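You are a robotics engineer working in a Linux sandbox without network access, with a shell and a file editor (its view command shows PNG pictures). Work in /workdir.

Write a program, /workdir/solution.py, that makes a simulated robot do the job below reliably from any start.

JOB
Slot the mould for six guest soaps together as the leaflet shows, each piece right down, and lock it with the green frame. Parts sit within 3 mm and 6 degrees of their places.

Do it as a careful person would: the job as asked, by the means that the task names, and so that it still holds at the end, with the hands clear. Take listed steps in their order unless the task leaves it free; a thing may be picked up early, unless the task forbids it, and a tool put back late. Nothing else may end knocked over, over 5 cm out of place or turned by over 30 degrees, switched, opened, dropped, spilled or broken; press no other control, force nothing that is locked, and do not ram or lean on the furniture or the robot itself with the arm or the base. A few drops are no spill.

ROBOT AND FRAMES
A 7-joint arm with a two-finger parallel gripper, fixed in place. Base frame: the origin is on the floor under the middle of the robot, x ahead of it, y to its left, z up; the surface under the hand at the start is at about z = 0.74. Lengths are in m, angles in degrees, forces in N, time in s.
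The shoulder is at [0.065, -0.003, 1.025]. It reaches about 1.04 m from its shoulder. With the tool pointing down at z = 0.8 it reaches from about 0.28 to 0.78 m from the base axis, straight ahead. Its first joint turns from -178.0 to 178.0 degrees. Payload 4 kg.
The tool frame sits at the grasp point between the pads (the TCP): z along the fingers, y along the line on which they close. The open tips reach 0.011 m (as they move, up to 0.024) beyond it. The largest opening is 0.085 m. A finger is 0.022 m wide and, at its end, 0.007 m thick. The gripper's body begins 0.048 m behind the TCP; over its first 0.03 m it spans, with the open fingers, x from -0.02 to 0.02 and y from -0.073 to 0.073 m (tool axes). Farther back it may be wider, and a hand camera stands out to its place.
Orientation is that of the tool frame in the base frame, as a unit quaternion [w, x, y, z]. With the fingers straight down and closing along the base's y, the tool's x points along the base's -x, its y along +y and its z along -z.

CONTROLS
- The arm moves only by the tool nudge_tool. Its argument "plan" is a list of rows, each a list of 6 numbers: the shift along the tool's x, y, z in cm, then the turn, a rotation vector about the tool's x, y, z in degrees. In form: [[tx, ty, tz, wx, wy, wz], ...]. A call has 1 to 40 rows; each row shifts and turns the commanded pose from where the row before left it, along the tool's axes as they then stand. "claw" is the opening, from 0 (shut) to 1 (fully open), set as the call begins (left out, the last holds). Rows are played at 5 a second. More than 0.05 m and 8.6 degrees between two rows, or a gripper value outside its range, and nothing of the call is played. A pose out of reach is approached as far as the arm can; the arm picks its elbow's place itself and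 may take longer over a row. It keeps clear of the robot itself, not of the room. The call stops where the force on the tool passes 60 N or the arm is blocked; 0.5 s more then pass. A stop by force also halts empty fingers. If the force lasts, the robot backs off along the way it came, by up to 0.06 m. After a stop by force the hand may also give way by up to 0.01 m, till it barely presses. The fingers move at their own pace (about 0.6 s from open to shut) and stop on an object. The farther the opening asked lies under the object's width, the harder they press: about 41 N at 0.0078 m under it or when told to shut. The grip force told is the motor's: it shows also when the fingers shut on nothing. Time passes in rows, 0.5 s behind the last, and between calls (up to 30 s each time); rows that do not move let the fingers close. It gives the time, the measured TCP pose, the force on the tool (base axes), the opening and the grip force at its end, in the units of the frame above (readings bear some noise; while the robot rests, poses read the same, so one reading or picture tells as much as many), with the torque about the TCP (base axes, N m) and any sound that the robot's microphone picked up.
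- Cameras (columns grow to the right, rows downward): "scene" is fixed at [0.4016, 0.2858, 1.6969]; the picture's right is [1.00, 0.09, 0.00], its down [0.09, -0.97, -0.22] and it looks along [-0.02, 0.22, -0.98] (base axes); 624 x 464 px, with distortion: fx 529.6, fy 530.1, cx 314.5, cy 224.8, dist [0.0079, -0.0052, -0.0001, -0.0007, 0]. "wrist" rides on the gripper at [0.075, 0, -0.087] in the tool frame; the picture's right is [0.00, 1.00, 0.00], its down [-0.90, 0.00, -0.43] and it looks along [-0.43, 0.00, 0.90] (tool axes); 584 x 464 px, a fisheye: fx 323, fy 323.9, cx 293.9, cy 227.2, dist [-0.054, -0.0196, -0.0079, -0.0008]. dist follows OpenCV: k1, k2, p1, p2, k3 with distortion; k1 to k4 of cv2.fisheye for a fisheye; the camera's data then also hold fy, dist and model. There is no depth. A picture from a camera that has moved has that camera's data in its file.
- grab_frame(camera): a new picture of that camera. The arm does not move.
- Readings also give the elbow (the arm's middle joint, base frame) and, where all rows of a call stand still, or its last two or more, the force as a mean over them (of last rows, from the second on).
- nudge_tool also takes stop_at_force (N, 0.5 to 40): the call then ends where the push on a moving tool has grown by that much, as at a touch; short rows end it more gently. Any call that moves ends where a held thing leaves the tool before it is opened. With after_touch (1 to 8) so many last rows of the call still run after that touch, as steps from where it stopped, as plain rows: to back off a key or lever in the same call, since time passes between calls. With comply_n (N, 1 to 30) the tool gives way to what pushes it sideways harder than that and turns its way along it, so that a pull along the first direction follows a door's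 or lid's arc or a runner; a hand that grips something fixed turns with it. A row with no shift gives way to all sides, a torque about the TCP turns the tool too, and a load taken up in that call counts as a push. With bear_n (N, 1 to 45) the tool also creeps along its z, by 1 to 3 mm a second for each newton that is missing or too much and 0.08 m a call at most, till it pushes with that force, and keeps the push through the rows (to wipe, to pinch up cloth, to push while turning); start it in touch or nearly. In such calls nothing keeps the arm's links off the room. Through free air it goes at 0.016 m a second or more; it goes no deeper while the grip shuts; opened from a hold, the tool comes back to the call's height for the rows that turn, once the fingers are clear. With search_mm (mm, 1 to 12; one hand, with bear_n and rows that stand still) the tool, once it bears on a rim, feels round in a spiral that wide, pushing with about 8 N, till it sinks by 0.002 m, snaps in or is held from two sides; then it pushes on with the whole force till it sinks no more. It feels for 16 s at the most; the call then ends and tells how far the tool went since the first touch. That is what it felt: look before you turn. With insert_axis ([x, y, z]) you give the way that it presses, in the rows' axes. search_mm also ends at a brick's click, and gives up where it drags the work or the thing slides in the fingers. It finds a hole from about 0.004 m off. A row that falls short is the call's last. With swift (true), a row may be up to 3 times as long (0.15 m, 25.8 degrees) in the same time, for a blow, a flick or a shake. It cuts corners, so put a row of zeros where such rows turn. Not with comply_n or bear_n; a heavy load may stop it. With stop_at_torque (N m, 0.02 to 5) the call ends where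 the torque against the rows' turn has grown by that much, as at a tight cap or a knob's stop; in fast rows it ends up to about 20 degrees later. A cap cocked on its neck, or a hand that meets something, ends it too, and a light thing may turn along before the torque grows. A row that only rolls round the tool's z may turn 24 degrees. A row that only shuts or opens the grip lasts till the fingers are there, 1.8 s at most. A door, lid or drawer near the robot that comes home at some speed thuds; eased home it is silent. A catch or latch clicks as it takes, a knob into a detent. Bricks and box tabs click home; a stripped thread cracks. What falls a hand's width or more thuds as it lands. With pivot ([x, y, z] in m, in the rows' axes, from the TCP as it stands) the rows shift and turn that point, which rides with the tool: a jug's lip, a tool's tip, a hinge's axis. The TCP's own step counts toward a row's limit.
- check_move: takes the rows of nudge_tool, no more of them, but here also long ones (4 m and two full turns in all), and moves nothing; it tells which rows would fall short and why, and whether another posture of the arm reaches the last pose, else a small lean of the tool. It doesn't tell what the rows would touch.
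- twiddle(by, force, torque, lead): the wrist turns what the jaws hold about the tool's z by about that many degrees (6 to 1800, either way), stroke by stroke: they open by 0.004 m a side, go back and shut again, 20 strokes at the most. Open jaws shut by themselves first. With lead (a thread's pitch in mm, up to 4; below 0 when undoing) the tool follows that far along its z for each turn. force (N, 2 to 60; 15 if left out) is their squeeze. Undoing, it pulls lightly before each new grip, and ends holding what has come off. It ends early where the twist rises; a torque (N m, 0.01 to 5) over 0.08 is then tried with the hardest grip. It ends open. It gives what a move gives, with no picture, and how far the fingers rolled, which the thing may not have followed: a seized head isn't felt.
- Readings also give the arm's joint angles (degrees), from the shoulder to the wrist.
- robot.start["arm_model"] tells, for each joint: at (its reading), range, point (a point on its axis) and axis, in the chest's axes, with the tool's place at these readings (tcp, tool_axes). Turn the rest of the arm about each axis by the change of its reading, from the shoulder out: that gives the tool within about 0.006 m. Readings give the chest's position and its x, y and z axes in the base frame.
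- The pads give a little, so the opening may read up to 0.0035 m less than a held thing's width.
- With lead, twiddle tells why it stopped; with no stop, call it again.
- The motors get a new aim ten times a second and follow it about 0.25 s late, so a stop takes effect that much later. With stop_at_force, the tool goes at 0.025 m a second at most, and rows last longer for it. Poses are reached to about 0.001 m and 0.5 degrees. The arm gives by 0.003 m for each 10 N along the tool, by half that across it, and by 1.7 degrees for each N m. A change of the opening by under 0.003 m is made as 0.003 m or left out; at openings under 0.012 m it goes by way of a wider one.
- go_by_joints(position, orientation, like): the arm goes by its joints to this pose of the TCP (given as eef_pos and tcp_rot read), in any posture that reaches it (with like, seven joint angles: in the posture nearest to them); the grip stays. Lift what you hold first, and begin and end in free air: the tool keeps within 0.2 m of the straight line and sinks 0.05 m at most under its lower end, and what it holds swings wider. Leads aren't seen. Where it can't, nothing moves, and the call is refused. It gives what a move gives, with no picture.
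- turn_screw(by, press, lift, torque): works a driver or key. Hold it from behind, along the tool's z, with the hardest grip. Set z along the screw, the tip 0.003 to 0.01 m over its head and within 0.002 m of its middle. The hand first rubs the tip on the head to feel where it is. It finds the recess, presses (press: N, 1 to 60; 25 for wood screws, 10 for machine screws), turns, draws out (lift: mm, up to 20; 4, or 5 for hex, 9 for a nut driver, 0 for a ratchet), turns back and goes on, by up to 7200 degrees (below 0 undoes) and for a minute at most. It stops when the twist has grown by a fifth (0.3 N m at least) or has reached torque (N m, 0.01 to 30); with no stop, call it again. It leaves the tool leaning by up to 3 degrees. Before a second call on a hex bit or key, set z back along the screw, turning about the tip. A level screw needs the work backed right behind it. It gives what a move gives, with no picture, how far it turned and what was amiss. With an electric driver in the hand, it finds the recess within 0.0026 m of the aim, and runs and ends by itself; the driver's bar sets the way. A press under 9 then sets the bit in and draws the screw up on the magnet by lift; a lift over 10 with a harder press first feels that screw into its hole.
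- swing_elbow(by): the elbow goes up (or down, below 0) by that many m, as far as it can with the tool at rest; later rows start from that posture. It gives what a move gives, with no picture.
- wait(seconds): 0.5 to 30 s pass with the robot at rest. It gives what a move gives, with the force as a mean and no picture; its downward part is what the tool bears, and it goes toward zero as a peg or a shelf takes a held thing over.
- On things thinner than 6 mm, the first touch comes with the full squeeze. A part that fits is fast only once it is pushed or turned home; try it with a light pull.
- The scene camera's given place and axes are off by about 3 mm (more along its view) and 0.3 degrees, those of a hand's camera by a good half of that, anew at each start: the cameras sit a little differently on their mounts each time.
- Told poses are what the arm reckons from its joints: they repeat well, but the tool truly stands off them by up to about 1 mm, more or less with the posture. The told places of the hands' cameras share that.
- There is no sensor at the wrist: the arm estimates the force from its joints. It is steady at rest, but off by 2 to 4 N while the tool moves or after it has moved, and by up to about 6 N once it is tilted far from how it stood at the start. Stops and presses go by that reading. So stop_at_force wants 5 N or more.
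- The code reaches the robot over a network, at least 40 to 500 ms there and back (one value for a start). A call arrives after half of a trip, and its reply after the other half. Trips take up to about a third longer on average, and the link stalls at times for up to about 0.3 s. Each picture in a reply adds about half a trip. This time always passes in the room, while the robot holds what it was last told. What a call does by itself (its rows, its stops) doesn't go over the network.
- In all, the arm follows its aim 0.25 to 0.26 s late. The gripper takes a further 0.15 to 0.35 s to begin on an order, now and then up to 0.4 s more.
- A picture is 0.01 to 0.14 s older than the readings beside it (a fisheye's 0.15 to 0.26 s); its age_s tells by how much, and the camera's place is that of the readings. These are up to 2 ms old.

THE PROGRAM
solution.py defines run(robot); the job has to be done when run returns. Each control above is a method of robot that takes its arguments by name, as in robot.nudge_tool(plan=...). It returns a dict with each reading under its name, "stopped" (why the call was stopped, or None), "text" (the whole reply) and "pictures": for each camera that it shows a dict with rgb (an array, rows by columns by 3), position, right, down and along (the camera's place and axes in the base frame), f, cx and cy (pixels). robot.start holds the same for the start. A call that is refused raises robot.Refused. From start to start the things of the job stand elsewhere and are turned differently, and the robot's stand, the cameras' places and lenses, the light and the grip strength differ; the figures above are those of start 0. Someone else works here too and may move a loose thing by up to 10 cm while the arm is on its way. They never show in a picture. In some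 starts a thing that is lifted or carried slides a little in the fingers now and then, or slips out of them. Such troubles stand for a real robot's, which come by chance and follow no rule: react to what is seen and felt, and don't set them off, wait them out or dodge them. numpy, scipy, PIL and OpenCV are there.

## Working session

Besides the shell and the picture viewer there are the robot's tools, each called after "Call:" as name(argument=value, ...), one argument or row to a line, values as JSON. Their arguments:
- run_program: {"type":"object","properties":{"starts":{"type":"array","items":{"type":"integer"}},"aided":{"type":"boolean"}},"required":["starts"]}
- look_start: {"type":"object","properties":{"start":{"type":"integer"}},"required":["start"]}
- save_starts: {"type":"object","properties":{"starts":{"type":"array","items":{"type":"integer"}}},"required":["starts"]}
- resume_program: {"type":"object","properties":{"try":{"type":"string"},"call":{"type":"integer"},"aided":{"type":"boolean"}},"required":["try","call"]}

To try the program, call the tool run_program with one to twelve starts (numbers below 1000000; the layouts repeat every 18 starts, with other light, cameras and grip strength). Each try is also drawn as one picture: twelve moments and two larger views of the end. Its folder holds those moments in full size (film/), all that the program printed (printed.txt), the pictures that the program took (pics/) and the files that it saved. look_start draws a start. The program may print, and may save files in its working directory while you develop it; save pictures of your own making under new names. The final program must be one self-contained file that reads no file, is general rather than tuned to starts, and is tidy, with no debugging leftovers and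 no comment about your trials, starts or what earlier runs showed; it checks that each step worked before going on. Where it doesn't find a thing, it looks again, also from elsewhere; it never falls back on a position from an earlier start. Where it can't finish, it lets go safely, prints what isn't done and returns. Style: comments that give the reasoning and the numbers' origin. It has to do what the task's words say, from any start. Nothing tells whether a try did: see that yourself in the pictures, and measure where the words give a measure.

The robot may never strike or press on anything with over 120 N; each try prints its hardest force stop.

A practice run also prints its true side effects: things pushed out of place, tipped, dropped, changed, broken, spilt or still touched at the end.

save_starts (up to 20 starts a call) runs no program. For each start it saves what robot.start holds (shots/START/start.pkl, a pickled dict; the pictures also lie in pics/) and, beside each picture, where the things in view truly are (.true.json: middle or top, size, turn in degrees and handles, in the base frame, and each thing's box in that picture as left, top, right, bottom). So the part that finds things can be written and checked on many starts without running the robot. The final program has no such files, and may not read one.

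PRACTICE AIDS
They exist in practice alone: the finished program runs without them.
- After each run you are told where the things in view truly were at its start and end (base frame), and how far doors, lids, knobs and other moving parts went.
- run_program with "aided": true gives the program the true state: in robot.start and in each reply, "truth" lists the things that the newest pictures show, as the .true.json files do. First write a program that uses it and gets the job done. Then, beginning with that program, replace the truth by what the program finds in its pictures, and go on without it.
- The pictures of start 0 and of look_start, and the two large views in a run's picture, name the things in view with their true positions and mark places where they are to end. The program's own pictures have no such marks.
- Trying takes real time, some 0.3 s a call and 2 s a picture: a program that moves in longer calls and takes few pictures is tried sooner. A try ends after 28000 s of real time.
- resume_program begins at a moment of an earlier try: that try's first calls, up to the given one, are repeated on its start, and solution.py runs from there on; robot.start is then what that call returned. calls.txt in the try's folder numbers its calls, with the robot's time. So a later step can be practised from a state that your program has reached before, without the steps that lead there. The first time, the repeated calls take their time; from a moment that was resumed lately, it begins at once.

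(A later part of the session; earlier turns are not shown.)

```bash
cd /workdir; cat dev/p3_arm.py
```

```text
# ---------------------------------------------------------------- moving

FLIP = pose(roll=180)          # a tool that points down, in the axes of an upright thing
TRAVEL_Z = TABLE_Z + 0.145     # the mould's 63 mm, the 55 mm of a held side, and the 25 mm that it may slide
SWING_Z = TABLE_Z + 0.26       # a move by the joints may sink by 5 cm, and it swings a long piece wide
STILL = [0.0] * 6


class Dropped(Exception):
    """The held piece has left the fingers."""


class Arm:
    """Absolute tool poses on top of nudge_tool, whose rows add up from the last commanded pose."""

    def __init__(self, robot):
        self.robot = robot
        self.reading, self.seen = robot.start, None
        self.aim = self.tool
        self.holding = False
        self.errors = []
        self.camera_at(robot.start["pictures"]["wrist"])
        model = robot.start["arm_model"]
        points = np.array(model["point"])
        self.shoulder = np.array(robot.start["chest position"]) + [points[0, 0], points[0, 1], points[1, 2]]
        self.upper, self.fore = np.linalg.norm(points[[3, 5]] - points[[1, 3]], axis=1)
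        self.hand_length = np.linalg.norm(np.array(model["tcp"]) - points[5])

    @property
    def tool(self):
        """The tool's pose; a hand picture tells its turn ten times finer than the readings do."""
        if self.seen is not None:
            return self.seen
        w, x, y, z = self.reading["tcp_rot"]
        T = pose(*self.reading["eef_pos"])
        T[:3, :3] = Rotation.from_quat([x, y, z, w]).as_matrix()
        return T

    @property
    def opening(self):
        return self.reading["width"]

    @property
    def upthrust(self):
        return self.reading["wrist_force"][2]

    def check_hold(self):
        # The thinnest piece keeps the fingers about 3 mm apart.
        if self.holding and (self.opening < 1.2 * MM or "left the tool" in (self.reading["stopped"] or "")):
            raise Dropped

    def camera_at(self, picture):
        """The hand camera's pose in the frame of the tool's readings.

        Its told pose is off from those by a shift and a turn that stay the same in the room, a millimetre
        and a tenth of a degree or so. The mean over all pictures takes the readings' rounding out of them.
        """
        told, due = camera_pose(picture), self.tool @ CAMERA
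        self.errors.append(np.r_[(due - told)[:3, 3], Rotation.from_matrix((due @ inv(told))[:3, :3]).as_rotvec()])
        error = twist(np.mean(self.errors, axis=0))
        told[:3, :3] = error[:3, :3] @ told[:3, :3]
        return pose(*error[:3, 3]) @ told

    def look(self, camera="wrist"):
        # A picture is up to 0.26 s old and the arm creeps on for a moment, so let it come to rest first.
        self.reading, self.seen = self.robot.wait(seconds=0.5), None
        self.check_hold()
        reply = self.robot.grab_frame(camera=camera)
        picture = reply["pictures"][camera]
        view = View(picture, self.camera_at(picture) if camera == "wrist" else camera_pose(picture), self.opening)
        if view.on_hand and np.abs(mmdeg(gap(self.tool, view.tool))[:3]).max() > 0.5: say("   TOOLDIFF", mmdeg(gap(self.tool, view.tool)))  #DBG
        view.truth = reply.get("truth")  #DBG
        self.seen = view.tool
        return view

    # ------------------------------------------------------------ reach

    def wrist(self, T):
        return apply(T, np.array([0, 0, -self.hand_length])) - self.shoulder

    def spare(self, T):
        """How much longer the arm is than this pose needs."""
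        return self.upper + self.fore - np.linalg.norm(self.wrist(T))

    def swivel(self, T):
        """The last joint's angle at a pose that points down, with the elbow straight up; it ends at 175."""
        x, y, _ = self.wrist(T)
        return wrap(heading(T) - np.arctan2(y, x) / DEG)

    def joints(self, T):
        """The joint angles at any pose, with the elbow straight up and the wrist bent its usual way."""
        x, y, z = wrist = self.wrist(T)
        upper, fore, bearing = self.upper, self.fore, np.arctan2(y, x) / DEG
        elbow = np.arccos(np.clip((wrist @ wrist - upper ** 2 - fore ** 2) / (2 * upper * fore), -1, 1))
        lift = np.arctan2(np.hypot(x, y), z) - np.arctan2(fore * np.sin(elbow), upper + fore * np.cos(elbow))
        forearm = pose(yaw=bearing, pitch=(lift + elbow) / DEG)
        roll, bend, spin = Rotation.from_matrix((inv(forearm) @ T)[:3, :3]).as_euler("ZYZ", degrees=True)
        return np.array([bearing, lift / DEG, 0, elbow / DEG, -roll, bend, wrap(180 - spin)])

    def forward(self, joints):
        """The tool's pose at these joint angles."""
        bearing, lift, swing, elbow, roll, bend, spin = joints
        return (pose(*self.shoulder, bearing, lift) @ pose(0, 0, self.upper, -swing, elbow)
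                @ pose(0, 0, self.fore, -roll, bend) @ pose(0, 0, self.hand_length, 180 - spin))

    def within_reach(self, T):
        """The pose, drawn in towards the shoulder as far as it must be to leave the elbow a little bent."""
        wrist = self.wrist(T)
        most = np.sqrt(max((self.upper + self.fore - 0.008) ** 2 - wrist[2] ** 2, 0.01))
        return pose(*(wrist[:2] * min(0, most / np.hypot(*wrist[:2]) - 1))) @ T

    def aloft(self, T):
        return self.within_reach(raised(T, max(0, SWING_Z - T[2, 3])))

    def manages(self, T):
        """Whether the arm can come down to a pose from aloft with some degrees left in every joint,
        and without the wrist coming straight, where it would spin round."""
        if self.spare(T) < 0.01:
            return False
        low, high = self.joints(T), self.joints(self.aloft(T))
        return (np.abs(low - high).max() < 60
                and all(j[3] < 138 and 12 < j[5] < 114 and np.abs(j).max() < 166 for j in (low, high)))

    # ------------------------------------------------------------ moves

    def play(self, rows, **options):
        """Play rows; tells whether they ran to their end."""
        for first in range(0, len(rows), 40):
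            plan = rows[first:first + 40]
            self.reading, self.seen = self.robot.nudge_tool(plan=plan, **options), None
            if self.reading.get("sound") or "heard" in self.reading["text"]: say("   SOUND", self.reading.get("sound"), [l for l in self.reading["text"].split("\n") if "heard" in l or "sound" in l])  #DBG
            path = [self.aim]
            for row in plan:
                start, way = path[-1], np.r_[np.divide(row[:3], 100), np.multiply(row[3:], DEG)]
                path += [start @ twist(way * share) for share in (0.25, 0.5, 0.75, 1)]
            self.aim = path[-1]
            done = not self.reading["stopped"] and "out of reach" not in self.reading["text"]
            if not done:
                say("   stopped:", (self.reading["stopped"] or "")[:70], self.reading["wrist_force"], [l for l in self.reading["text"].split("\n") if "reach" in l], self.reading["joint angles"])  #DBG
                # After a touch the commanded pose stays on the rows' line, as far along as the tool got.
                misses = [np.linalg.norm(gap(T, self.tool) * [1, 1, 1, 0.1, 0.1, 0.1]) for T in path]
                self.aim = path[np.argmin(misses)] if min(misses) < 3 * MM else self.tool
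            self.check_hold()
            if not done:
                return False
        return True

    def move(self, *poses, step=0.04, turn=7.0, **options):
        """Go through these poses in straight lines, by at most step and turn a row."""
        rows, here = [], self.aim
        for goal in poses:
            start, way = here, gap(here, goal)
            count = int(max(1, np.ceil(np.linalg.norm(way[:3]) / step),
                            np.ceil(np.linalg.norm(way[3:]) / DEG / turn)))
            for k in range(1, count + 1):
                there = start @ twist(way * k / count)
                row = gap(here, there)
                rows.append([float(v) for v in np.r_[row[:3] * 100, row[3:] / DEG]])
                here = there
        return self.play(rows + [STILL], **options)

    def grip(self, opening):
        self.holding = False
        self.play([STILL], claw=claw(opening))

    def trim(self):
        """In free air, learn from where the tool landed.

        The arm lands in steps of about a millimetre, so only half of a small miss is taken for real.
        """
        miss = gap(self.aim, self.tool)
        small = np.linalg.norm(miss[:3]) < 1.3 * MM and np.linalg.norm(miss[3:]) < 0.7 * DEG
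        self.aim = self.aim @ twist(miss * (0.5 if small else 1))

    def halfway(self, joints):
        """A posture half way to these joint angles, in which the tool stays over the straight line."""
        mean = (self.reading["joint angles"] + joints) / 2
        middle = raised((self.tool + self.forward(joints)) / 2, 0.04)[:3, 3]

        def posture(angles):
            return np.r_[angles[:2], 0, angles[2], mean[4:]]
        return posture(least_squares(lambda angles: self.forward(posture(angles))[:3, 3] - middle,
                                     [mean[0], 20, 90], bounds=([-175, -30, 10], [175, 70, 135])).x)

    def swing(self, joints, splits=3):
        """Go by the joints to a posture in free air; tells whether the arm got there with its elbow up.
        A way that is refused is gone in two halves."""
        goal = self.forward(joints)
        try:
            self.reading, self.seen = self.robot.go_by_joints(
                position=goal[:3, 3].tolist(), like=joints.tolist(),
                orientation=np.roll(Rotation.from_matrix(goal[:3, :3]).as_quat(), 1).tolist()), None
        except self.robot.Refused:
            say("   swing refused", joints.round())  #DBG
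            return splits > 0 and self.swing(self.halfway(joints), splits - 1) and self.swing(joints, splits - 1)
        self.aim = self.tool
        say("   swung", joints.round(), self.reading["joint angles"], self.reading["clock"], self.reading["stopped"])  #DBG
        self.check_hold()
        return np.linalg.norm(gap(goal, self.tool)[:3]) < 0.01 and abs(self.reading["joint angles"][2]) < 30

    def straighten(self):
        """Bring the arm into its plain posture: pointing down at half reach, with room in every joint."""
        return self.swing(np.array([self.joints(self.tool)[0], 19, 0, 79, 0, 82, 90]))

    def reach_round(self, goal, **options):
        """Up, round by the joints, and down. Straight lines between poses that lean far would wind the wrist up."""
        self.move(self.aloft(self.aim), **options)
        over = self.joints(self.aloft(goal))
        if not (self.swing(over) or self.straighten() and self.swing(over)):
            return False
        done = self.move(goal, step=0.02)
        self.trim()
        return done

    def travel(self, goal, pivot=np.eye(4), **options):
        """Up, across and down to a pose, turning the way round that keeps the last joint off its end.

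        The pivot, a pose in the tool frame, goes across in a straight line.
        """
        if angle(self.aim[:3, 2], [0, 0, -1]) > 28 and self.reach_round(self.within_reach(goal), **options):
            return True
        here = self.aim
        height = max(TRAVEL_Z, here[2, 3], goal[2, 3])
        first, last = raised(here, height - here[2, 3]) @ pivot, raised(goal, height - goal[2, 3]) @ pivot
        swivel, joint = self.swivel(here), self.reading["joint angles"][6]
        if abs(swivel - joint) > 180:
            swivel += 360 * np.sign(joint - swivel)
        orbit = wrap(heading(goal) - self.swivel(goal) - heading(here) + self.swivel(here))
        turn = self.swivel(goal) - swivel + orbit
        lean = Rotation.from_matrix((inv(pose(yaw=turn) @ here) @ goal)[:3, :3]).as_rotvec()
        count = int(max(1, np.ceil(np.linalg.norm(last[:3, 3] - first[:3, 3]) / 0.03), np.ceil(abs(turn) / 6.5)))
        poses = []
        for share in np.linspace(0, 1, count + 1):
            T = pose(yaw=turn * share) @ here @ twist(np.r_[0, 0, 0, lean * share]) @ pivot
            T[:3, 3] = first[:3, 3] + share * (last[:3, 3] - first[:3, 3])
            poses.append(self.within_reach(T @ inv(pivot)))
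        done = self.move(*poses, self.within_reach(goal), step=0.04, turn=8.0, **options)
        self.trim()
        return done
```

```bash
cd /workdir; cat dev/p4_place.py
```

```text
# ---------------------------------------------------------------- the work place

# The leaflet's steps 2 to 6, with the seats in the base's axes.
STEPS = [(SIDE, [pose(yaw=a) @ pose(0, -0.0464, 0.008) for a in (0, 180)]),
         (END, [pose(x, 0, 0.016, yaw=90) for x in (0.089, -0.089)]),
         (SHORT, [pose(x, 0, 0.016, yaw=90) for x in (0.029, -0.029)]),
         (LONG, [pose(z=0.016)]),
         (FRAME, [pose(z=0.053)])]
ORDER = [shape for shape, _ in STEPS]

ON_TABLE = spread(5, 5, 0.4, 0.1, 0.1, 3)
IN_RACK = spread(3, 3, 0.5, 0.5, 0.1, 1)
IN_MOULD = spread(0.3, 0.5, 0.15, 0.7, 0.1, 0.4)
PLAY = spread(1.2, 1.5, 0, 0, 0, 1.5)
SLACK = spread(0.15, 0.15, 0.15, 0.02, 0.02, 0.02)     # between the told places of two hand pictures
GAP = 1.5 * MM        # between the hand and other things: the errors of arm and camera together
TIPPED = pose(z=0.0005, roll=7)       # a side pushed past its balance rests so on its groove's outer rim


class Unfinished(Exception):
    """The job cannot go on."""


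def within(A, B, limits):
    return (np.abs(gap(A, B)) < limits).all()


class Workplace:
    """Where everything is, and the looking that keeps this true.

    A piece is in stock (at its home: a rack, or the table for the frame), held, seated, missing (not
    seen since it fell or was moved) or a stray (seen, but lying anyhow).
    """

    def __init__(self, robot):
        self.arm, self.scene = Arm(robot), Scene()
        self.rng = np.random.default_rng(0)
        origin = pose(z=TABLE_Z)
        self.base, self.frame = Body(BASE, origin), Body(FRAME, origin)
        long_rack, short_rack = self.racks = [Body(LONG_RACK, origin), Body(SHORT_RACK, origin)]
        self.pieces = [Body(shape, pose(0, y, 0.006), long_rack)
                       for shape, y in ((SIDE, 0), (SIDE, -0.044), (LONG, 0.044))]
        self.pieces += [Body(shape, pose(x, y, 0.006), short_rack)
                        for shape, y in ((END, -0.023), (SHORT, 0.023)) for x in (0.061, -0.061)]
        self.pieces.append(self.frame)
        self.scene.bodies = [self.base] + self.racks + self.pieces
        self.homes, self.seats, self.missing, self.strays = {}, {}, [], []

    def family(self, body):
        return [b for b in self.scene.bodies if body in b.chain()]

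    def others(self, body):
        return [b for b in self.scene.bodies if body not in b.chain()]

    def clear(self, shape, place, others, margin=GAP):
        return not any(clash(shape, place, other.shape, other.world(), margin) for other in others)

    def sides(self):
        return [piece for piece in self.seats if piece.shape is SIDE]

    def free_seats(self, shape):
        """The empty seats for a kind of piece, each way round that it fits: a side's grooves face inwards."""
        taken = [seat[:3, 3] for piece, seat in self.seats.items() if piece.shape is shape]
        return [[seat @ pose(yaw=turn) for turn in ((0,) if shape is SIDE else (0, 180))]
                for seat in STEPS[ORDER.index(shape)][1] if all(apart(seat[:3, 3], t) > 0.01 for t in taken)]

    def tipped(self, piece):
        """Whether this is a side whose top is farther out than its groove's play explains."""
        top = apply(inv(self.seats[piece]) @ piece.local, piece.shape.high * [0, 0, 1])
        return piece.shape is SIDE and top[1] < -4 * MM

    def sits(self, piece, seat):
        """Whether a piece is right down in a seat: within the job's 3 mm, less what a picture may err by."""
        off = inv(self.base.local @ seat) @ piece.world()
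        rise = (apply(off, piece.shape.points) - piece.shape.points)[:, 2].max()
        return rise < 2.3 * MM and within(np.eye(4), off, spread(3, 3, 3, 10, 3, 3))

    def beliefs(self, body):
        """How far a thing on the table, and each piece seated in it, may stand from where it was last seen."""
        free = {body: (ON_TABLE, level(body.local, TABLE_Z))}
        for piece, seat in self.seats.items():
            if piece.parent is body:
                expected = seat @ twist(np.clip(gap(seat, piece.local), -PLAY, PLAY))
                free[piece] = (IN_MOULD, expected @ TIPPED if self.tipped(piece) else expected)
        return free

    def follow_side(self, view, side):
        """A side that no longer matches the picture has probably been tipped, or has fallen back."""
        share, before = self.scene.match(view, [side]), side.local
        if share < 0.6:
            side.local = self.seats[side] @ pose(roll=3.5)
            self.scene.search(view, side, spread(1.2, 0.8, 0, 5, 0, 0))
            self.scene.fit([view], {side: IN_MOULD}, radii=(2.5, 1.5))
            if self.scene.match(view, [side]) < max(share + 0.2, 0.6):
                side.local = before
            else:  #DBG
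                say("   side refit %.2f" % share, mmdeg(gap(before, side.local)))  #DBG

    def settle(self, view, body, reach=6, turn=2.5, least=0.5):
        """Fit a thing that lies within reach (mm) and turn of its last place; tells whether it is there."""
        before = {b: b.local for b in self.family(body)}
        self.scene.search(view, body, spread(reach, reach, 0, 0, 0, turn))
        self.scene.fit([view], {body: self.beliefs(body)[body]}, radii=(4, 3))
        for side in self.sides() if body is self.base else ():
            self.follow_side(view, side)
        self.scene.fit([view], self.beliefs(body), radii=(2.5, 2, 1.5, 1.5))
        # A rack's own edges are faint, so it is judged by what stands in it.
        share = self.scene.match(view, [b for b in before if b not in self.racks])
        say("   settle", body.shape.name, "match %.2f" % share, "moved", mmdeg(gap(before[body], body.local)))  #DBG
        snap(self, view, "settle")  #DBG
        # The base may be in its place although pieces have been knocked out of it.
        there = share >= least or body is self.base and self.scene.match(view, [body]) >= 0.6
        if not there:
            for b, local in before.items():
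                b.local = local
        return there

    def overhead(self, T, height=0.16, turn=0):
        """A tool pose from which the hand camera looks down on this place, from its far side."""
        x, y = T[:2, 3] - self.arm.shoulder[:2]
        return self.arm.within_reach(pose(*T[:2, 3], TABLE_Z + height, yaw=np.arctan2(y, x) / DEG + turn) @ FLIP)

    def look_round(self, T, height=0.16):
        """Pictures of a place from three sides."""
        views = []
        for turn in (-90, 0, 90):
            self.arm.travel(self.overhead(T, height, turn))
            views.append(self.arm.look())
        return views

    def survey(self):
        """Pictures of the whole work place: from where the arm is, then with the arm out to either side."""
        fixed = self.arm.look("scene")
        yield fixed
        eye, along = fixed.told[:3, 3], fixed.told[:3, 2]
        x, y, _ = eye + along * (TABLE_Z - eye[2]) / along[2] - self.arm.shoulder
        for aside in (-30, 30, 0):
            self.arm.travel(pose(*self.arm.shoulder[:2], TABLE_Z + 0.28, yaw=np.arctan2(y, x) / DEG + aside)
                            @ pose(x=0.45, pitch=-25) @ FLIP)
            yield from (self.arm.look("scene"), self.arm.look())

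    def in_range(self, point):
        return 0.25 < apart(point, self.arm.shoulder) < 0.85

    def find(self, body):
        """Find a thing anywhere on the table by its colours, and make sure of it by its edges from close by."""
        for view in self.survey():
            for score, place in self.scene.sweep(view, body):
                say("   sweep", body.shape.name, "%.2f" % score, place[:2, 3], "%.0f" % heading(place))  #DBG
                if score > 0.2 and self.in_range(place[:3, 3]):
                    # The base looks the same turned by half a turn, but its seats are known by their side.
                    turned = body is self.base and abs(wrap(heading(place) - heading(body.local))) > 90
                    body.local = place @ pose(yaw=180 * turned)
                    self.arm.travel(self.overhead(place))
                    if self.settle(self.arm.look(), body, reach=14, turn=5):
                        self.homes[body] = body.local
                        return
        raise Unfinished(f"the {body.shape.name} was not found")

    def calibrate(self):
        """Fit the hand camera's seat: only with the right one does the base stay put as the hand turns."""
        for _ in range(3):
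            self.scene.mount = np.zeros(6)
            self.find(self.base)
            views = self.look_round(self.base.local, 0.14)
            if self.settle(views[1], self.base):
                self.scene.fit(views, self.beliefs(self.base), radii=(7, 5, 4, 3, 2, 1.5, 1.5),
                               mount=spread(2, 2, 2, 0.2, 0.2, 0.2), slack=SLACK)
                say("mount", mmdeg(self.scene.mount), [round(self.scene.match(v, [self.base]), 2) for v in views])  #DBG
                if min(self.scene.match(view, [self.base]) for view in views) > 0.6:
                    return
        raise Unfinished("the hand camera's pictures of the base do not agree")

    def take_stock(self, rack):
        """Find a rack, then each piece in it by itself, and which way round it stands."""
        self.find(rack)
        view = self.arm.look()
        for piece in self.family(rack)[1:]:
            place, tries = piece.world(), []
            piece.parent = None
            for turn in (0, 180) if piece.shape is SIDE else (0,):
                piece.local = place @ pose(yaw=turn)
                self.scene.search(view, piece, spread(6, 2, 0, 0, 0, 0.7))
                self.scene.fit([view], {piece: IN_RACK})
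                tries.append((self.scene.match(view, [piece]), piece.local))
            share, piece.local = max(tries, key=lambda t: t[0])
            self.homes[piece] = level(piece.local, place[2, 3]) if share > 0.5 else place
            say("   stock", piece.shape.name, [round(t[0], 2) for t in tries], mmdeg(gap(place, piece.local)), vs_truth(self, piece, view))  #DBG
        snap(self, view, "stock")  #DBG

    def audit(self, views, fresh=None):
        """Check the mould in these pictures; a piece that is not right down in its seat counts as missing."""
        if not self.settle(views[1], self.base, least=0.4):
            self.find(self.base)
            views = self.look_round(self.base.local)
        free = self.beliefs(self.base)
        if fresh is not None:
            free[fresh] = (spread(2, 2, 3, 2, 2, 1), self.seats[fresh])
        self.scene.fit(views, free, radii=(6, 4, 3, 2, 1.5, 1.5), slack=SLACK)
        if fresh is not None: say("CHECK", fresh.shape.name, mmdeg(gap(self.seats[fresh], fresh.local)), vs_truth(self, fresh, views[1]))  #DBG
        say("AUDIT", np.array([max(self.scene.match(v, [p]) for v in views) for p in self.seats]), "lean", np.array([mmdeg(gap(self.seats[p], p.local))[3] for p in self.sides()]))  #DBG
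        for v in views: snap(self, v, "check")  #DBG
        for piece in [p for p, seat in self.seats.items()
                      if not self.sits(p, seat) or max(self.scene.match(view, [p]) for view in views) < 0.4]:
            self.lose(piece)

    # ------------------------------------------------------------ pieces that have gone astray

    def lose(self, piece):
        """Strike a piece from the scene; the search for it begins at its last place."""
        say("LOSE", piece.shape.name)  #DBG
        piece.local, piece.parent = piece.world(self.arm.tool), None
        self.scene.bodies.remove(piece)
        self.seats.pop(piece, None)
        self.strays = [p for p in self.strays if p is not piece]
        self.missing.append(piece)

    def make_out(self, piece, guesses, views, least):
        """Fit a missing piece from these poses, each turned over in all ways; tells whether it is there."""
        shape, last, tries = piece.shape, piece.local, [(0, piece.local)]
        middle = pose(z=shape.boxes[:, 1, 2].min() / 2 if shape is FRAME else shape.middle[2])
        self.scene.bodies.append(piece)
        for guess, yaw, roll in product(guesses, (0, 180), (0, 180)):
            piece.local = guess @ middle @ pose(yaw=yaw, roll=roll) @ inv(middle)
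            self.scene.fit(views, {piece: spread(6, 6, 6, 6, 6, 6)}, radii=(8, 6, 4, 3, 2, 1.5, 1.5))
            shares = [self.scene.match(view, [piece], (0, 1) if shape is FRAME else (0, 2)) for view in views]
            # One picture may be blocked. A piece that looks the same either way up is taken as upright.
            tries.append((np.average(np.sort(shares), weights=(0.3, 1, 1)) + 0.03 * piece.local[2, 2], piece.local))
        share, piece.local = max(tries, key=lambda t: t[0])
        say("   make out", shape.name, np.array([t[0] for t in tries[1:]]), describe(piece), vs_truth(self, piece, views[1]))  #DBG
        for v in views: snap(self, v, "stray")  #DBG
        if share < least:
            self.scene.bodies.remove(piece)
            piece.local = last
            return False
        self.regain(piece)
        return True

    def recheck(self, views, spot):
        """A falling piece may have knocked the loose ones round this spot."""
        for piece in self.pieces:
            if piece.parent is None and piece not in self.missing and apart(piece.local[:3, 3], spot) < 0.1:
                self.scene.fit(views, {piece: spread(2, 2, 0.5, 3, 0.5, 1)}, radii=(4, 3, 2, 1.5))
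                say("   recheck", piece.shape.name, np.array([self.scene.match(view, [piece]) for view in views]))  #DBG
                if max(self.scene.match(view, [piece]) for view in views) < 0.35:
                    self.lose(piece)

    def locate(self):
        """Look for the piece that went missing last: at its last place, then at the patches of its colour
        near and far. Tells whether it, or another one that was missing, has been found."""
        shape, searched = self.missing[-1].shape, []
        near = [apply(self.missing[-1].local, shape.middle)]
        far = (patch for view in self.survey() if view.on_hand
               for patch in Traces(self.scene, view, shape.hue).patches(shape))
        leads = (lead for lead in chain(near, far)
                 if self.in_range(lead) and all(apart(lead, spot) > 0.04 for spot in searched))
        for lead in islice(leads, 10):
            searched.append(lead)
            views = self.look_round(pose(*lead), 0.17)
            self.recheck(views, lead)
            for piece in self.missing[::-1]:
                # A pose that is some millimetres off can still match by half, so a quick guess must do better.
                guesses = [piece.local] if apart(piece.local[:3, 3], lead) < 0.1 else []
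                if self.make_out(piece, guesses, views, least=0.75):
                    return True
                traces = [Traces(self.scene, view, piece.shape.hue) for view in views]
                patches = traces[1].patches(piece.shape)
                say("   patches", piece.shape.name, lead[:2], np.array(patches)[:, :2].round(3).tolist() if patches else None)  #DBG
                near += patches
                close = [patch for patch in patches if apart(patch, lead) < 0.13]
                guesses += [hunt(traces, piece.shape, patch, self.rng) for patch in close[:1] + close[:3]]
                if self.make_out(piece, guesses, views, least=0.55):
                    return True
        return False

    def regain(self, piece):
        """Tell whether a piece that has been found is seated, in stock, or a stray."""
        self.missing.remove(piece)
        seat = next((s for s in chain(*self.free_seats(piece.shape)) if self.sits(piece, s)), None)
        if piece is self.frame and within(level(piece.local, TABLE_Z), piece.local, spread(1, 1, 2, 2, 2, 1)):
            self.homes[piece] = piece.local
        elif seat is not None:
            self.seats[piece] = seat
            piece.local, piece.parent = inv(self.base.local) @ piece.local, self.base
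        elif not any(within(self.homes[piece] @ pose(yaw=turn), piece.local, spread(20, 3, 2.5, 12, 2, 3))
                     for turn in (0, 180)):
            self.strays.append(piece)
            # The fit may have sunk it a little into what it lies on, which would leave no room for the tips.
            lifts = [raised(piece.local, lift * MM) for lift in np.arange(0, 3, 0.25)]
            lifts = [place for place in lifts if piece.shape.lowest(place) > TABLE_Z] or lifts[-1:]
            free = (place for place in lifts if self.clear(piece.shape, place, self.others(piece), -0.4 * MM))
            piece.local = next(free, lifts[0])
        say("RECOVERED", piece.shape.name, "seated" if piece in self.seats else "stray" if piece in self.strays else "stock")  #DBG
```

```bash
cd /workdir; cat dev/p5_plan.py
```

```text
# ---------------------------------------------------------------- planning

OPEN = 0.026          # leaves 6 mm round the thickest grip and still fits into a cell of the mould
SPARE = 0.014         # of the arm's length is kept in hand, so that the elbow never locks straight


class Fit:
    """How a kind of piece is held and how it enters the mould; lengths are given in mm.

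    grips: places for the TCP; thickness: what the pads close on; half: how far its ends are from its
    middle; rims: heights over its seat at which it can be caught; lead: how far it is shifted lengthwise
    to bring one end clear; guide and marks: the parts that receive it, and where; lean: the hand's best
    lean; release: the height at which it is let go; leeway: how exactly it sits between the pads.
    """

    def __init__(self, grips, thickness, half, rims, lead, guide=None, marks=(), lean=0, release=-1.5,
                 leeway=spread(0.25, 0.7, 1.2, 0.05, 0.3, 0.3)):
        self.grips, self.guide, self.lean, self.leeway = grips, guide, lean, leeway
        self.thickness, self.half, self.lead, self.release = np.multiply([thickness, half, lead, release], MM)
        self.rims, self.marks = np.multiply(rims, MM), np.multiply(marks, MM)


GROOVES = [(44.7, 0, 47), (-44.7, 0, 47)]
FITS = {
    # The pads span the side's ledge.
    SIDE: Fit([pose(0, -0.0025, 0.053)], 12.8, 99.8, [8], 1.5),
    # These two slide the last bit by themselves, since pressing them askew would lever the light sides out.
    END: Fit([pose(z=0.045)], 7.6, 44.7, [47], 0.45, SIDE, GROOVES, release=2.5),
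    SHORT: Fit([pose(z=0.045)], 3.9, 44.7, [47], 0.45, SIDE, GROOVES, release=2.5),
    # With the hand leaning, its camera sees past the long divider to the slots under it.
    LONG: Fit([pose(z=0.045)], 3.9, 84.2, [47, 23], 1.2, SHORT, [(29, 0, 35), (-29, 0, 35)], lean=15),
    # Held by a tab, so high that the inner finger stays above the mould's end. It fits round the mould,
    # so it is shifted the other way.
    FRAME: Fit([pose(s * 0.1059, 0, 0.037, yaw=90) for s in (1, -1)], 9.6, 101.1, [10], -1.2, SIDE,
               [(x, y, 10) for x in (100, -100) for y in (50, -50)], leeway=spread(1.5, 0.7, 2, 2, 2, 0.7)),
}


def holds(shape, most=15):
    """Tool poses on an upright piece, with their lean: leaning about the closing line lends the arm reach."""
    return [(grip @ pose(yaw=turn, pitch=lean) @ FLIP, lean) for grip in FITS[shape].grips
            for turn in (0, 180) for lean in sorted(range(-most, most + 1, 5), key=abs)]


# A way to take a stray. Its tool poses, in the piece's axes: where the open fingers go, where they shut,
# and where they are once the pads have squared the piece up.
Grasp = namedtuple("Grasp", "cost entry shut squared opening width")


def stations(half):
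    """Places along an edge of this half length at which the 22 mm wide pads lie on it whole, and its two
    ends, which may be all that stands out of a heap."""
    count = int((half - 0.009) / 0.014)
    return np.r_[-half, np.arange(-count, count + 1) * 0.014, half]


@lru_cache(maxsize=None)
def face_grasps(shape, edge=0, leans=(0, 20, -20, 40, -40, 55, -55)):
    """Grasps on a plate's faces, over its top edge (0), an end (90, -90) or its bottom edge (180).

    The hand is too bulky to come in level at a plate that lies flat. So it may come in askew, with one
    finger 3 mm under the edge, and scoop the edge up before it shuts.
    """
    half, reach = (shape.high[0], shape.middle[2])[::-1 if edge % 180 else 1]
    width, rim = FITS[shape].thickness, pose(z=shape.middle[2], pitch=edge) @ pose(z=reach)
    styles = [(0, OPEN, 0), (0, width + 0.008, 2)] + [(skew, 0.03, abs(skew) / 10) for skew in (15, -15, 30, -30)]
    grasps = []
    for along, lean, turn in product(stations(half), leans, (0, 180)):
        line, tool = rim @ pose(x=along, pitch=lean), pose(yaw=turn) @ FLIP
        for (skew, opening, cost), depth in product(styles, (0.024, 0.016, 0.013)):
            back = finger_reach(opening) - depth
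            squared = entry = line @ pose(0, shape.middle[1], back) @ tool
            if skew:
                aside = np.sign(skew) * (shape.high[1] + 0.003 - opening / 2)
                entry = line @ pose(roll=skew) @ pose(0, aside, back) @ tool
            grasps.append(Grasp(cost + abs(along) * 100 + abs(lean) / 10 + (0.024 - depth) * 500,
                                entry, pose(y=-0.5 * MM * skew) @ entry, squared, opening, width))
    return grasps


def top_grasps(shape, **options):
    """Grasps after which a plate can be stood upright. An end is the same either way up."""
    over = pose(z=shape.high[2], pitch=180)
    grasps = face_grasps(shape, **options)
    return grasps + [g._replace(entry=over @ g.entry, shut=over @ g.shut) for g in grasps if shape is END]


@lru_cache(maxsize=None)
def edge_grasps(shape, leans=(0,), overs=(0, -1), rooms=(14, 7)):
    """Grasps across a plate's edges, with the tips so many mm past its far face and so much room between."""
    half, face, width = shape.high
    grasps = []
    for along, side, turn, lean, over, room in product(stations(half), (0, 180), (0, 180), leans, overs, rooms):
        hold = (pose(along, 0, width / 2, yaw=side, roll=-90) @ pose(pitch=lean)
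                @ pose(z=finger_reach(width) - face - over * MM, yaw=turn) @ FLIP)
        cost = abs(along) * 100 + abs(lean) / 10 - over - room / 5
        grasps.append(Grasp(cost, hold, hold, hold, width + room * MM, width))
    return grasps


def frame_grasps():
    """Grasps on the frame's tabs, and for where it hangs askew over the mould, on its long bars."""
    width = FITS[FRAME].thickness
    grasps = [Grasp(abs(lean) / 5 + 500 * back, *[hold @ pose(z=-back)] * 3, OPEN, width)
              for hold, lean in holds(FRAME, most=35) for back in (0, 0.006, 0.011)]
    for along, side, skew, turn in product((0, 0.05, -0.05), (1, -1), (0, 20, -20), (0, 180)):
        line, tool = pose(along, side * 0.0562, 0.006), pose(z=0.021, yaw=turn) @ FLIP
        entry = line @ pose(roll=skew) @ tool
        grasps.append(Grasp(10 + abs(along) * 50 + abs(skew) / 10, entry, entry, line @ tool, OPEN, width))
    return grasps


def lying(shape, up):
    """A plate with its middle over the origin and its y axis up (1) or down (-1).
    A side that lies on its ledge, 39 mm from its bottom edge, slants."""
    slant = np.arctan2(shape.low[1] + shape.high[1], 0.039) / DEG * (up > 0)
    T = pose(pitch=slant) @ pose(yaw=90, roll=90 * up) @ pose(z=-shape.middle[2])
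    return raised(T, -shape.lowest(T))


def laid(shape, grasp):
    """The stances in which a plate in this grasp comes nearest to lying flat, with the hand 40 degrees up."""
    stances = []
    for T in lying(shape, 1), lying(shape, -1):
        x, y, z = (T @ grasp.squared)[:3, 2]
        if z < 0.2:
            bearing = pose(yaw=np.arctan2(y, x) / DEG)
            T = bearing @ pose(pitch=max(0, 40 + np.arcsin(z) / DEG)) @ inv(bearing) @ T
            stances.append(raised(T, -min(shape.lowest(T), gripper(round(grasp.width / MM)).lowest(T @ grasp.squared))))
    return stances


class Planner(Workplace):
    """Choices of grips and places, by reach and by room for the hand."""

    def strain(self, T):
        """0 for a tool pose that is easily reached; grows by 1 for each mm or degree too far."""
        return max(0, SPARE - self.arm.spare(T)) / MM + max(0, abs(self.arm.swivel(T)) - 150)

    def easily_reached(self, spot):
        return apart(spot, self.arm.shoulder) > 0.3 and self.arm.spare(pose(*spot, TRAVEL_Z) @ FLIP) > SPARE

    def seat_strain(self, shape, place, hold):
        return self.strain(raised(place @ hold, FITS[shape].rims[0] + 0.015))

    def plan(self, shape):
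        """The piece of a kind, the hold on it and the seat that strain the arm least and turn the hand least."""
        options = []
        stock = [piece for piece in self.pieces if piece.shape is shape and piece not in self.seats]
        for piece, (hold, lean), seat in product(stock, holds(shape), chain(*self.free_seats(shape))):
            start, end = raised(piece.world() @ hold, 0.04), self.base.local @ seat
            swivel = self.arm.swivel(start)
            cost = (5 * (self.strain(start) + self.seat_strain(shape, end, hold)) + abs(lean - FITS[shape].lean)
                    + 0.01 * (abs(swivel - self.arm.swivel(end @ hold)) + abs(swivel)))
            options.append((cost, piece, hold, seat))
        say("==", shape.name, "cost %.1f" % min(o[0] for o in options), "clock", self.arm.reading["clock"])  #DBG
        return min(options, key=lambda o: o[0])[1:]

    def easiest_hold(self, piece):
        def cost(hold, lean):
            above = raised(piece.world() @ hold, 0.04)
            return 5 * self.strain(above) + abs(lean) + 0.01 * abs(self.arm.swivel(above))
        return min(holds(piece.shape), key=lambda h: cost(*h))[0]

    def out_of_reach(self, place):
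        """The worst strain that the empty seats would ask for with the base at this place."""
        return max([0] + [min(self.seat_strain(shape, place @ ways[0], hold) for hold, _ in holds(shape, most=10))
                          for shape in ORDER for ways in self.free_seats(shape)])

    def room(self, shape, place, others):
        """The least gap in plan between a shape at this place and other things."""
        points, gaps = apply(place, shape.points[::4]), [np.inf]
        for other in others:
            there = apply(inv(other.world()), points)
            gaps.append(np.maximum(other.shape.low - there, there - other.shape.high)[:, :2].max(1).min())
        return min(gaps)

    def nearer_way(self):
        """The base's places half way along and at the end of the shortest free shift into reach."""
        x, y = self.arm.shoulder[:2] - self.base.local[:2, 3]
        fixed = [b for b in self.others(self.base) if b is not self.frame]
        for length, aside in product(np.arange(0.005, 0.2, 0.005), (0, 12, -12, 25, -25, 40, -40, 55, -55)):
            shift = pose(yaw=np.arctan2(y, x) / DEG + aside)[:3, 0] * length
            way = [pose(*shift * share) @ self.base.local for share in (0.5, 1)]
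            if min(self.room(BASE, place, fixed) for place in way) > 4 * MM and self.out_of_reach(way[1]) == 0:
                return way
        raise Unfinished("the mould is out of reach and hemmed in")

    # ------------------------------------------------------------ ways back for a stray

    def hand_fits(self, T, opening, others, backs=(0,)):
        """Whether the hand is clear of the table and of other things; the tips alone may touch."""
        hand = gripper(round(opening / MM))
        return (hand.lowest(T @ pose(z=-GAP)) > TABLE_Z + GAP - 0.3 * MM
                and all(self.clear(hand, T @ pose(z=-GAP - back), others) for back in backs))

    def workable(self, piece, place, grasps):
        """Those of the grasps with which the piece, and no other, can be taken at this place."""
        others = self.others(piece)
        everything, pieces = others + [Body(piece.shape, place)], [b for b in others if b in self.pieces]
        for grasp in grasps:
            entry = place @ grasp.entry
            # Within 25 degrees of level, the wrist and its cables would come too near the table.
            if (entry[2, 2] < -0.42 and self.hand_fits(entry, grasp.opening, []) and self.arm.manages(entry)
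                    and self.hand_fits(entry, grasp.opening, everything, (0, 0.012, 0.03))
                    and self.hand_fits(place @ grasp.shut, grasp.width, others)
                    and self.clear(jaws(round(grasp.opening / MM)), entry, pieces, -MM)):
                yield grasp

    def rests(self, piece, place):
        """Whether a plate would lie here undisturbed, its middle at least 5 mm within what bears it."""
        shape, others = piece.shape, self.others(piece)
        points = apply(place, shape.points)
        feet = points[points[:, 2] < points[:, 2].min() + 0.3 * MM] - [0, 0, MM]
        feet = feet[np.any([other.shape.holds(apply(inv(other.world()), feet)) for other in others], axis=0)]
        return (len(feet) > 2
                and cv2.pointPolygonTest(cv2.convexHull(np.float32(feet[:, :2] / MM)), place[:2, :3] @ shape.middle / MM
                                         + place[:2, 3] / MM, True) > 5
                and self.clear(shape, raised(place, 2 * GAP), others))

    def shelves(self, piece):
        """Places, drawn at random, at which a plate lies on a rack's rails or on the pieces in it, and
        stands out so far that it can be taken by its faces; the best first."""
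        shape, found = piece.shape, []
        flat = lying(shape, np.sign(piece.local[2, 1]))
        grasps = sorted(top_grasps(shape, leans=(0,)), key=lambda g: g.cost)
        for rack in [self.racks[n % 2] for n in range(6000)]:
            x, y, _ = self.rng.uniform(rack.shape.low, rack.shape.high)
            place = rack.local @ pose(x, y, self.rng.choice([0.018, 0.053]), yaw=self.rng.uniform(0, 360)) @ flat
            if self.rests(piece, place):
                # It may come to lie some 2 mm off in any direction.
                left, right = (place @ pose(x=off, z=-2 * MM) for off in (-2 * MM, 2 * MM))
                grasp = next(self.workable(piece, right, self.workable(piece, left, grasps)), None)
                if grasp is not None:
                    found.append((grasp.cost + 80 * place[2, 3], place))
            if len(found) == 12:
                break
        say("   shelves", np.sort([f[0] - 80 * TABLE_Z for f in found]))  #DBG
        return [place for _, place in sorted(found, key=lambda f: f[0])]

    def clearances(self):
        """A grid on the table, and for each node how many mm it is from any unknown thing."""
        grid = plan_grid(self.base.local[:2, 3])
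        # Only the fixed camera looks down steeply enough not to see under the rims of things.
        views = [view for view in self.survey() if not view.on_hand]
        bare = np.max([self.scene.chart(view, grid, BLUE, TABLE_Z) for view in views], axis=0) > 0.5
        eye = views[0].told[:3, 3]
        rays = np.c_[grid.reshape(-1, 2), np.full(bare.size, TABLE_Z)] - eye
        known = np.any([body.shape.hit(body.world(), eye, rays) < 1 for body in self.scene.bodies], axis=0)
        bare = cv2.medianBlur(bare | cv2.dilate(np.uint8(known).reshape(bare.shape), np.ones((7, 7))), 3)
        # The table's edge needs no berth: a strip of 21 mm beyond it counts as bare.
        outline = max(cv2.findContours(bare, cv2.RETR_EXTERNAL, cv2.CHAIN_APPROX_SIMPLE)[0], key=cv2.contourArea)
        beyond = cv2.dilate(1 - cv2.fillConvexPoly(0 * bare, cv2.convexHull(outline), 1), np.ones((3, 3)))
        bare |= beyond & (cv2.distanceTransform(beyond, cv2.DIST_L2, 5) * CELL < 0.024)
        return grid, np.uint8(np.minimum(cv2.distanceTransform(bare, cv2.DIST_L2, 5) * CELL / MM, 99))

    def bare_places(self, piece, stances, table, avoid=()):
        """Places on the bare table for a piece in one of these stances: roomy ones near its home first."""
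        shape, home, grid, clearances, options = piece.shape, self.homes[piece], table[0], table[1].copy(), []
        # A plate needs room for the fingers at its edges.
        berth = 0.01 if shape is FRAME else 0.025
        for other in self.others(piece) + list(avoid):
            box = np.array(list(product(*zip(other.shape.low - berth, other.shape.high + berth))))
            nodes = np.rint((apply(other.world(), box)[:, :2] - grid[0, 0]) / CELL)
            cv2.fillConvexPoly(clearances, cv2.convexHull(np.int32(nodes)), 0)
        for stance, turn in product(stances, range(-180, 180, 10)):
            turned = pose(z=TABLE_Z, yaw=heading(home) + turn) @ stance
            room = cv2.erode(clearances, np.uint8(stencil([apply(turned, shape.points)[:, :2]], 0)))[::2, ::2]
            # The fixed camera errs by about 5 mm; from 18 mm on, more room is no better.
            spots, lack = grid[::2, ::2][room > 5], 18 - np.minimum(room[room > 5], 18)
            costs = np.linalg.norm(spots - home[:2, 3], axis=1) + abs(turn) * 0.5 * MM + lack * 0.05
            options += zip(costs, spots, [turned] * len(spots))
        options.sort(key=lambda o: o[0])
        return (pose(*spot) @ turned for _, spot, turned in options if self.easily_reached(spot))

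    def routes(self, piece, avoid, misses):
        """Lots of grasps on a stray, each with the places to which they should take it, the best first.

        Taken over its top edge, a plate can be stood in its rack. One that lies flat is first taken by its
        edges and laid on a shelf. One that can be taken in neither way is first laid flat on the table.
        """
        def some(grasps):
            # The more grasps have missed, the more is left to chance, so that none is tried for ever.
            grasps = sorted(grasps, key=lambda g: g.cost + self.rng.uniform(0, 1 + 5 * misses))
            grasps = list(islice(self.workable(piece, piece.local, grasps), 20))
            say("   grasps", np.array([g.cost for g in grasps]))  #DBG
            return grasps

        shape = piece.shape
        if shape is FRAME:
            if grasps := some(frame_grasps()):
                yield grasps, self.bare_places(piece, [np.eye(4)], self.clearances(), avoid)
            return
        yield some(top_grasps(shape)), [self.homes[piece] @ pose(yaw=turn) for turn in (0, 180)]
        if grasps := some(edge_grasps(shape)):
            yield grasps, self.shelves(piece)
        if grasps := some(chain(edge_grasps(shape, (0, 20, -20, 40, -40), (5, 0, -4)),
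                                *(face_grasps(shape, edge) for edge in (0, 90, -90, 180)))):
            table = self.clearances()
            for grasp in grasps[:5]:
                yield [grasp], self.bare_places(piece, laid(shape, grasp), table)

    def way_back(self, piece, avoid, misses):
        """A grasp on a stray, and a place for it that brings it nearer to being in stock."""
        others = self.others(piece)
        for grasps, places in self.routes(piece, avoid, misses):
            for place in islice(places, 100):
                for grasp in grasps:
                    tool = place @ grasp.squared
                    if self.arm.manages(tool) and self.hand_fits(tool, grasp.opening, others, (0, 0.02)):
                        return grasp, place
        return None, None

    def way_out(self, piece):
        """For a plate that is hemmed in: where the shut tips can press on its upper face, and the shortest
        free slide to a place on the table at which there is room for the fingers at its edges."""
        shape, place, others = piece.shape, piece.local, self.others(piece)
        if shape is FRAME or abs(place[2, 1]) < 0.55:
            return None, None
        up, (grid, clearances) = np.sign(place[2, 1]), self.clearances()
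        flat = pose(*apply(place, shape.middle)[:2], TABLE_Z, yaw=heading(place) - 90) @ lying(shape, up)
        presses = []
        for lean, along, turn in product((0, 20, -20), sorted(stations(shape.high[0] / 2), key=abs), (90, -90, 0, 180)):
            T = pose(*apply(place, [along, up * shape.high[1], shape.middle[2]]), heading(place) + turn, lean) @ FLIP
            # On a slope, the shut tips (22 by 14 mm) touch with a corner.
            T = raised(T, np.abs(place[:3, 1] @ T[:3, :2] / place[2, 1]) @ [0.011, 0.007]) @ pose(z=-finger_reach(0))
            if self.arm.manages(T) and self.hand_fits(T, 0, others, (0, 0.02)):
                presses.append(T)
        # For each bearing, the presses that have had room so far.
        ways = {heading(place) + bearing: presses for bearing in range(0, 360, 10)}
        for length, bearing in product(np.arange(0.01, 0.2, 0.01), ways):
            shift = pose(*pose(yaw=bearing)[:2, 0] * length)
            column, row = np.clip((apply(shift @ place, shape.points)[:, :2] - grid[0, 0]) / CELL, 0, len(grid) - 1).T
            # It may brush along what it touches.
            free = (ways[bearing] and clearances[row.astype(int), column.astype(int)].min() > 0
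                    and self.clear(shape, raised(shift @ place, MM), others, -MM))
            ways[bearing] = [T for T in ways[bearing] if free and self.hand_fits(shift @ T, 0, others)]
            if (ways[bearing] and self.clear(shape, shift @ flat, others, -MM)
                    and any(self.workable(piece, shift @ flat, edge_grasps(shape, (0, 20, -20), (0, -4), (16,))))):
                return ways[bearing][0], shift
        return None, None
```

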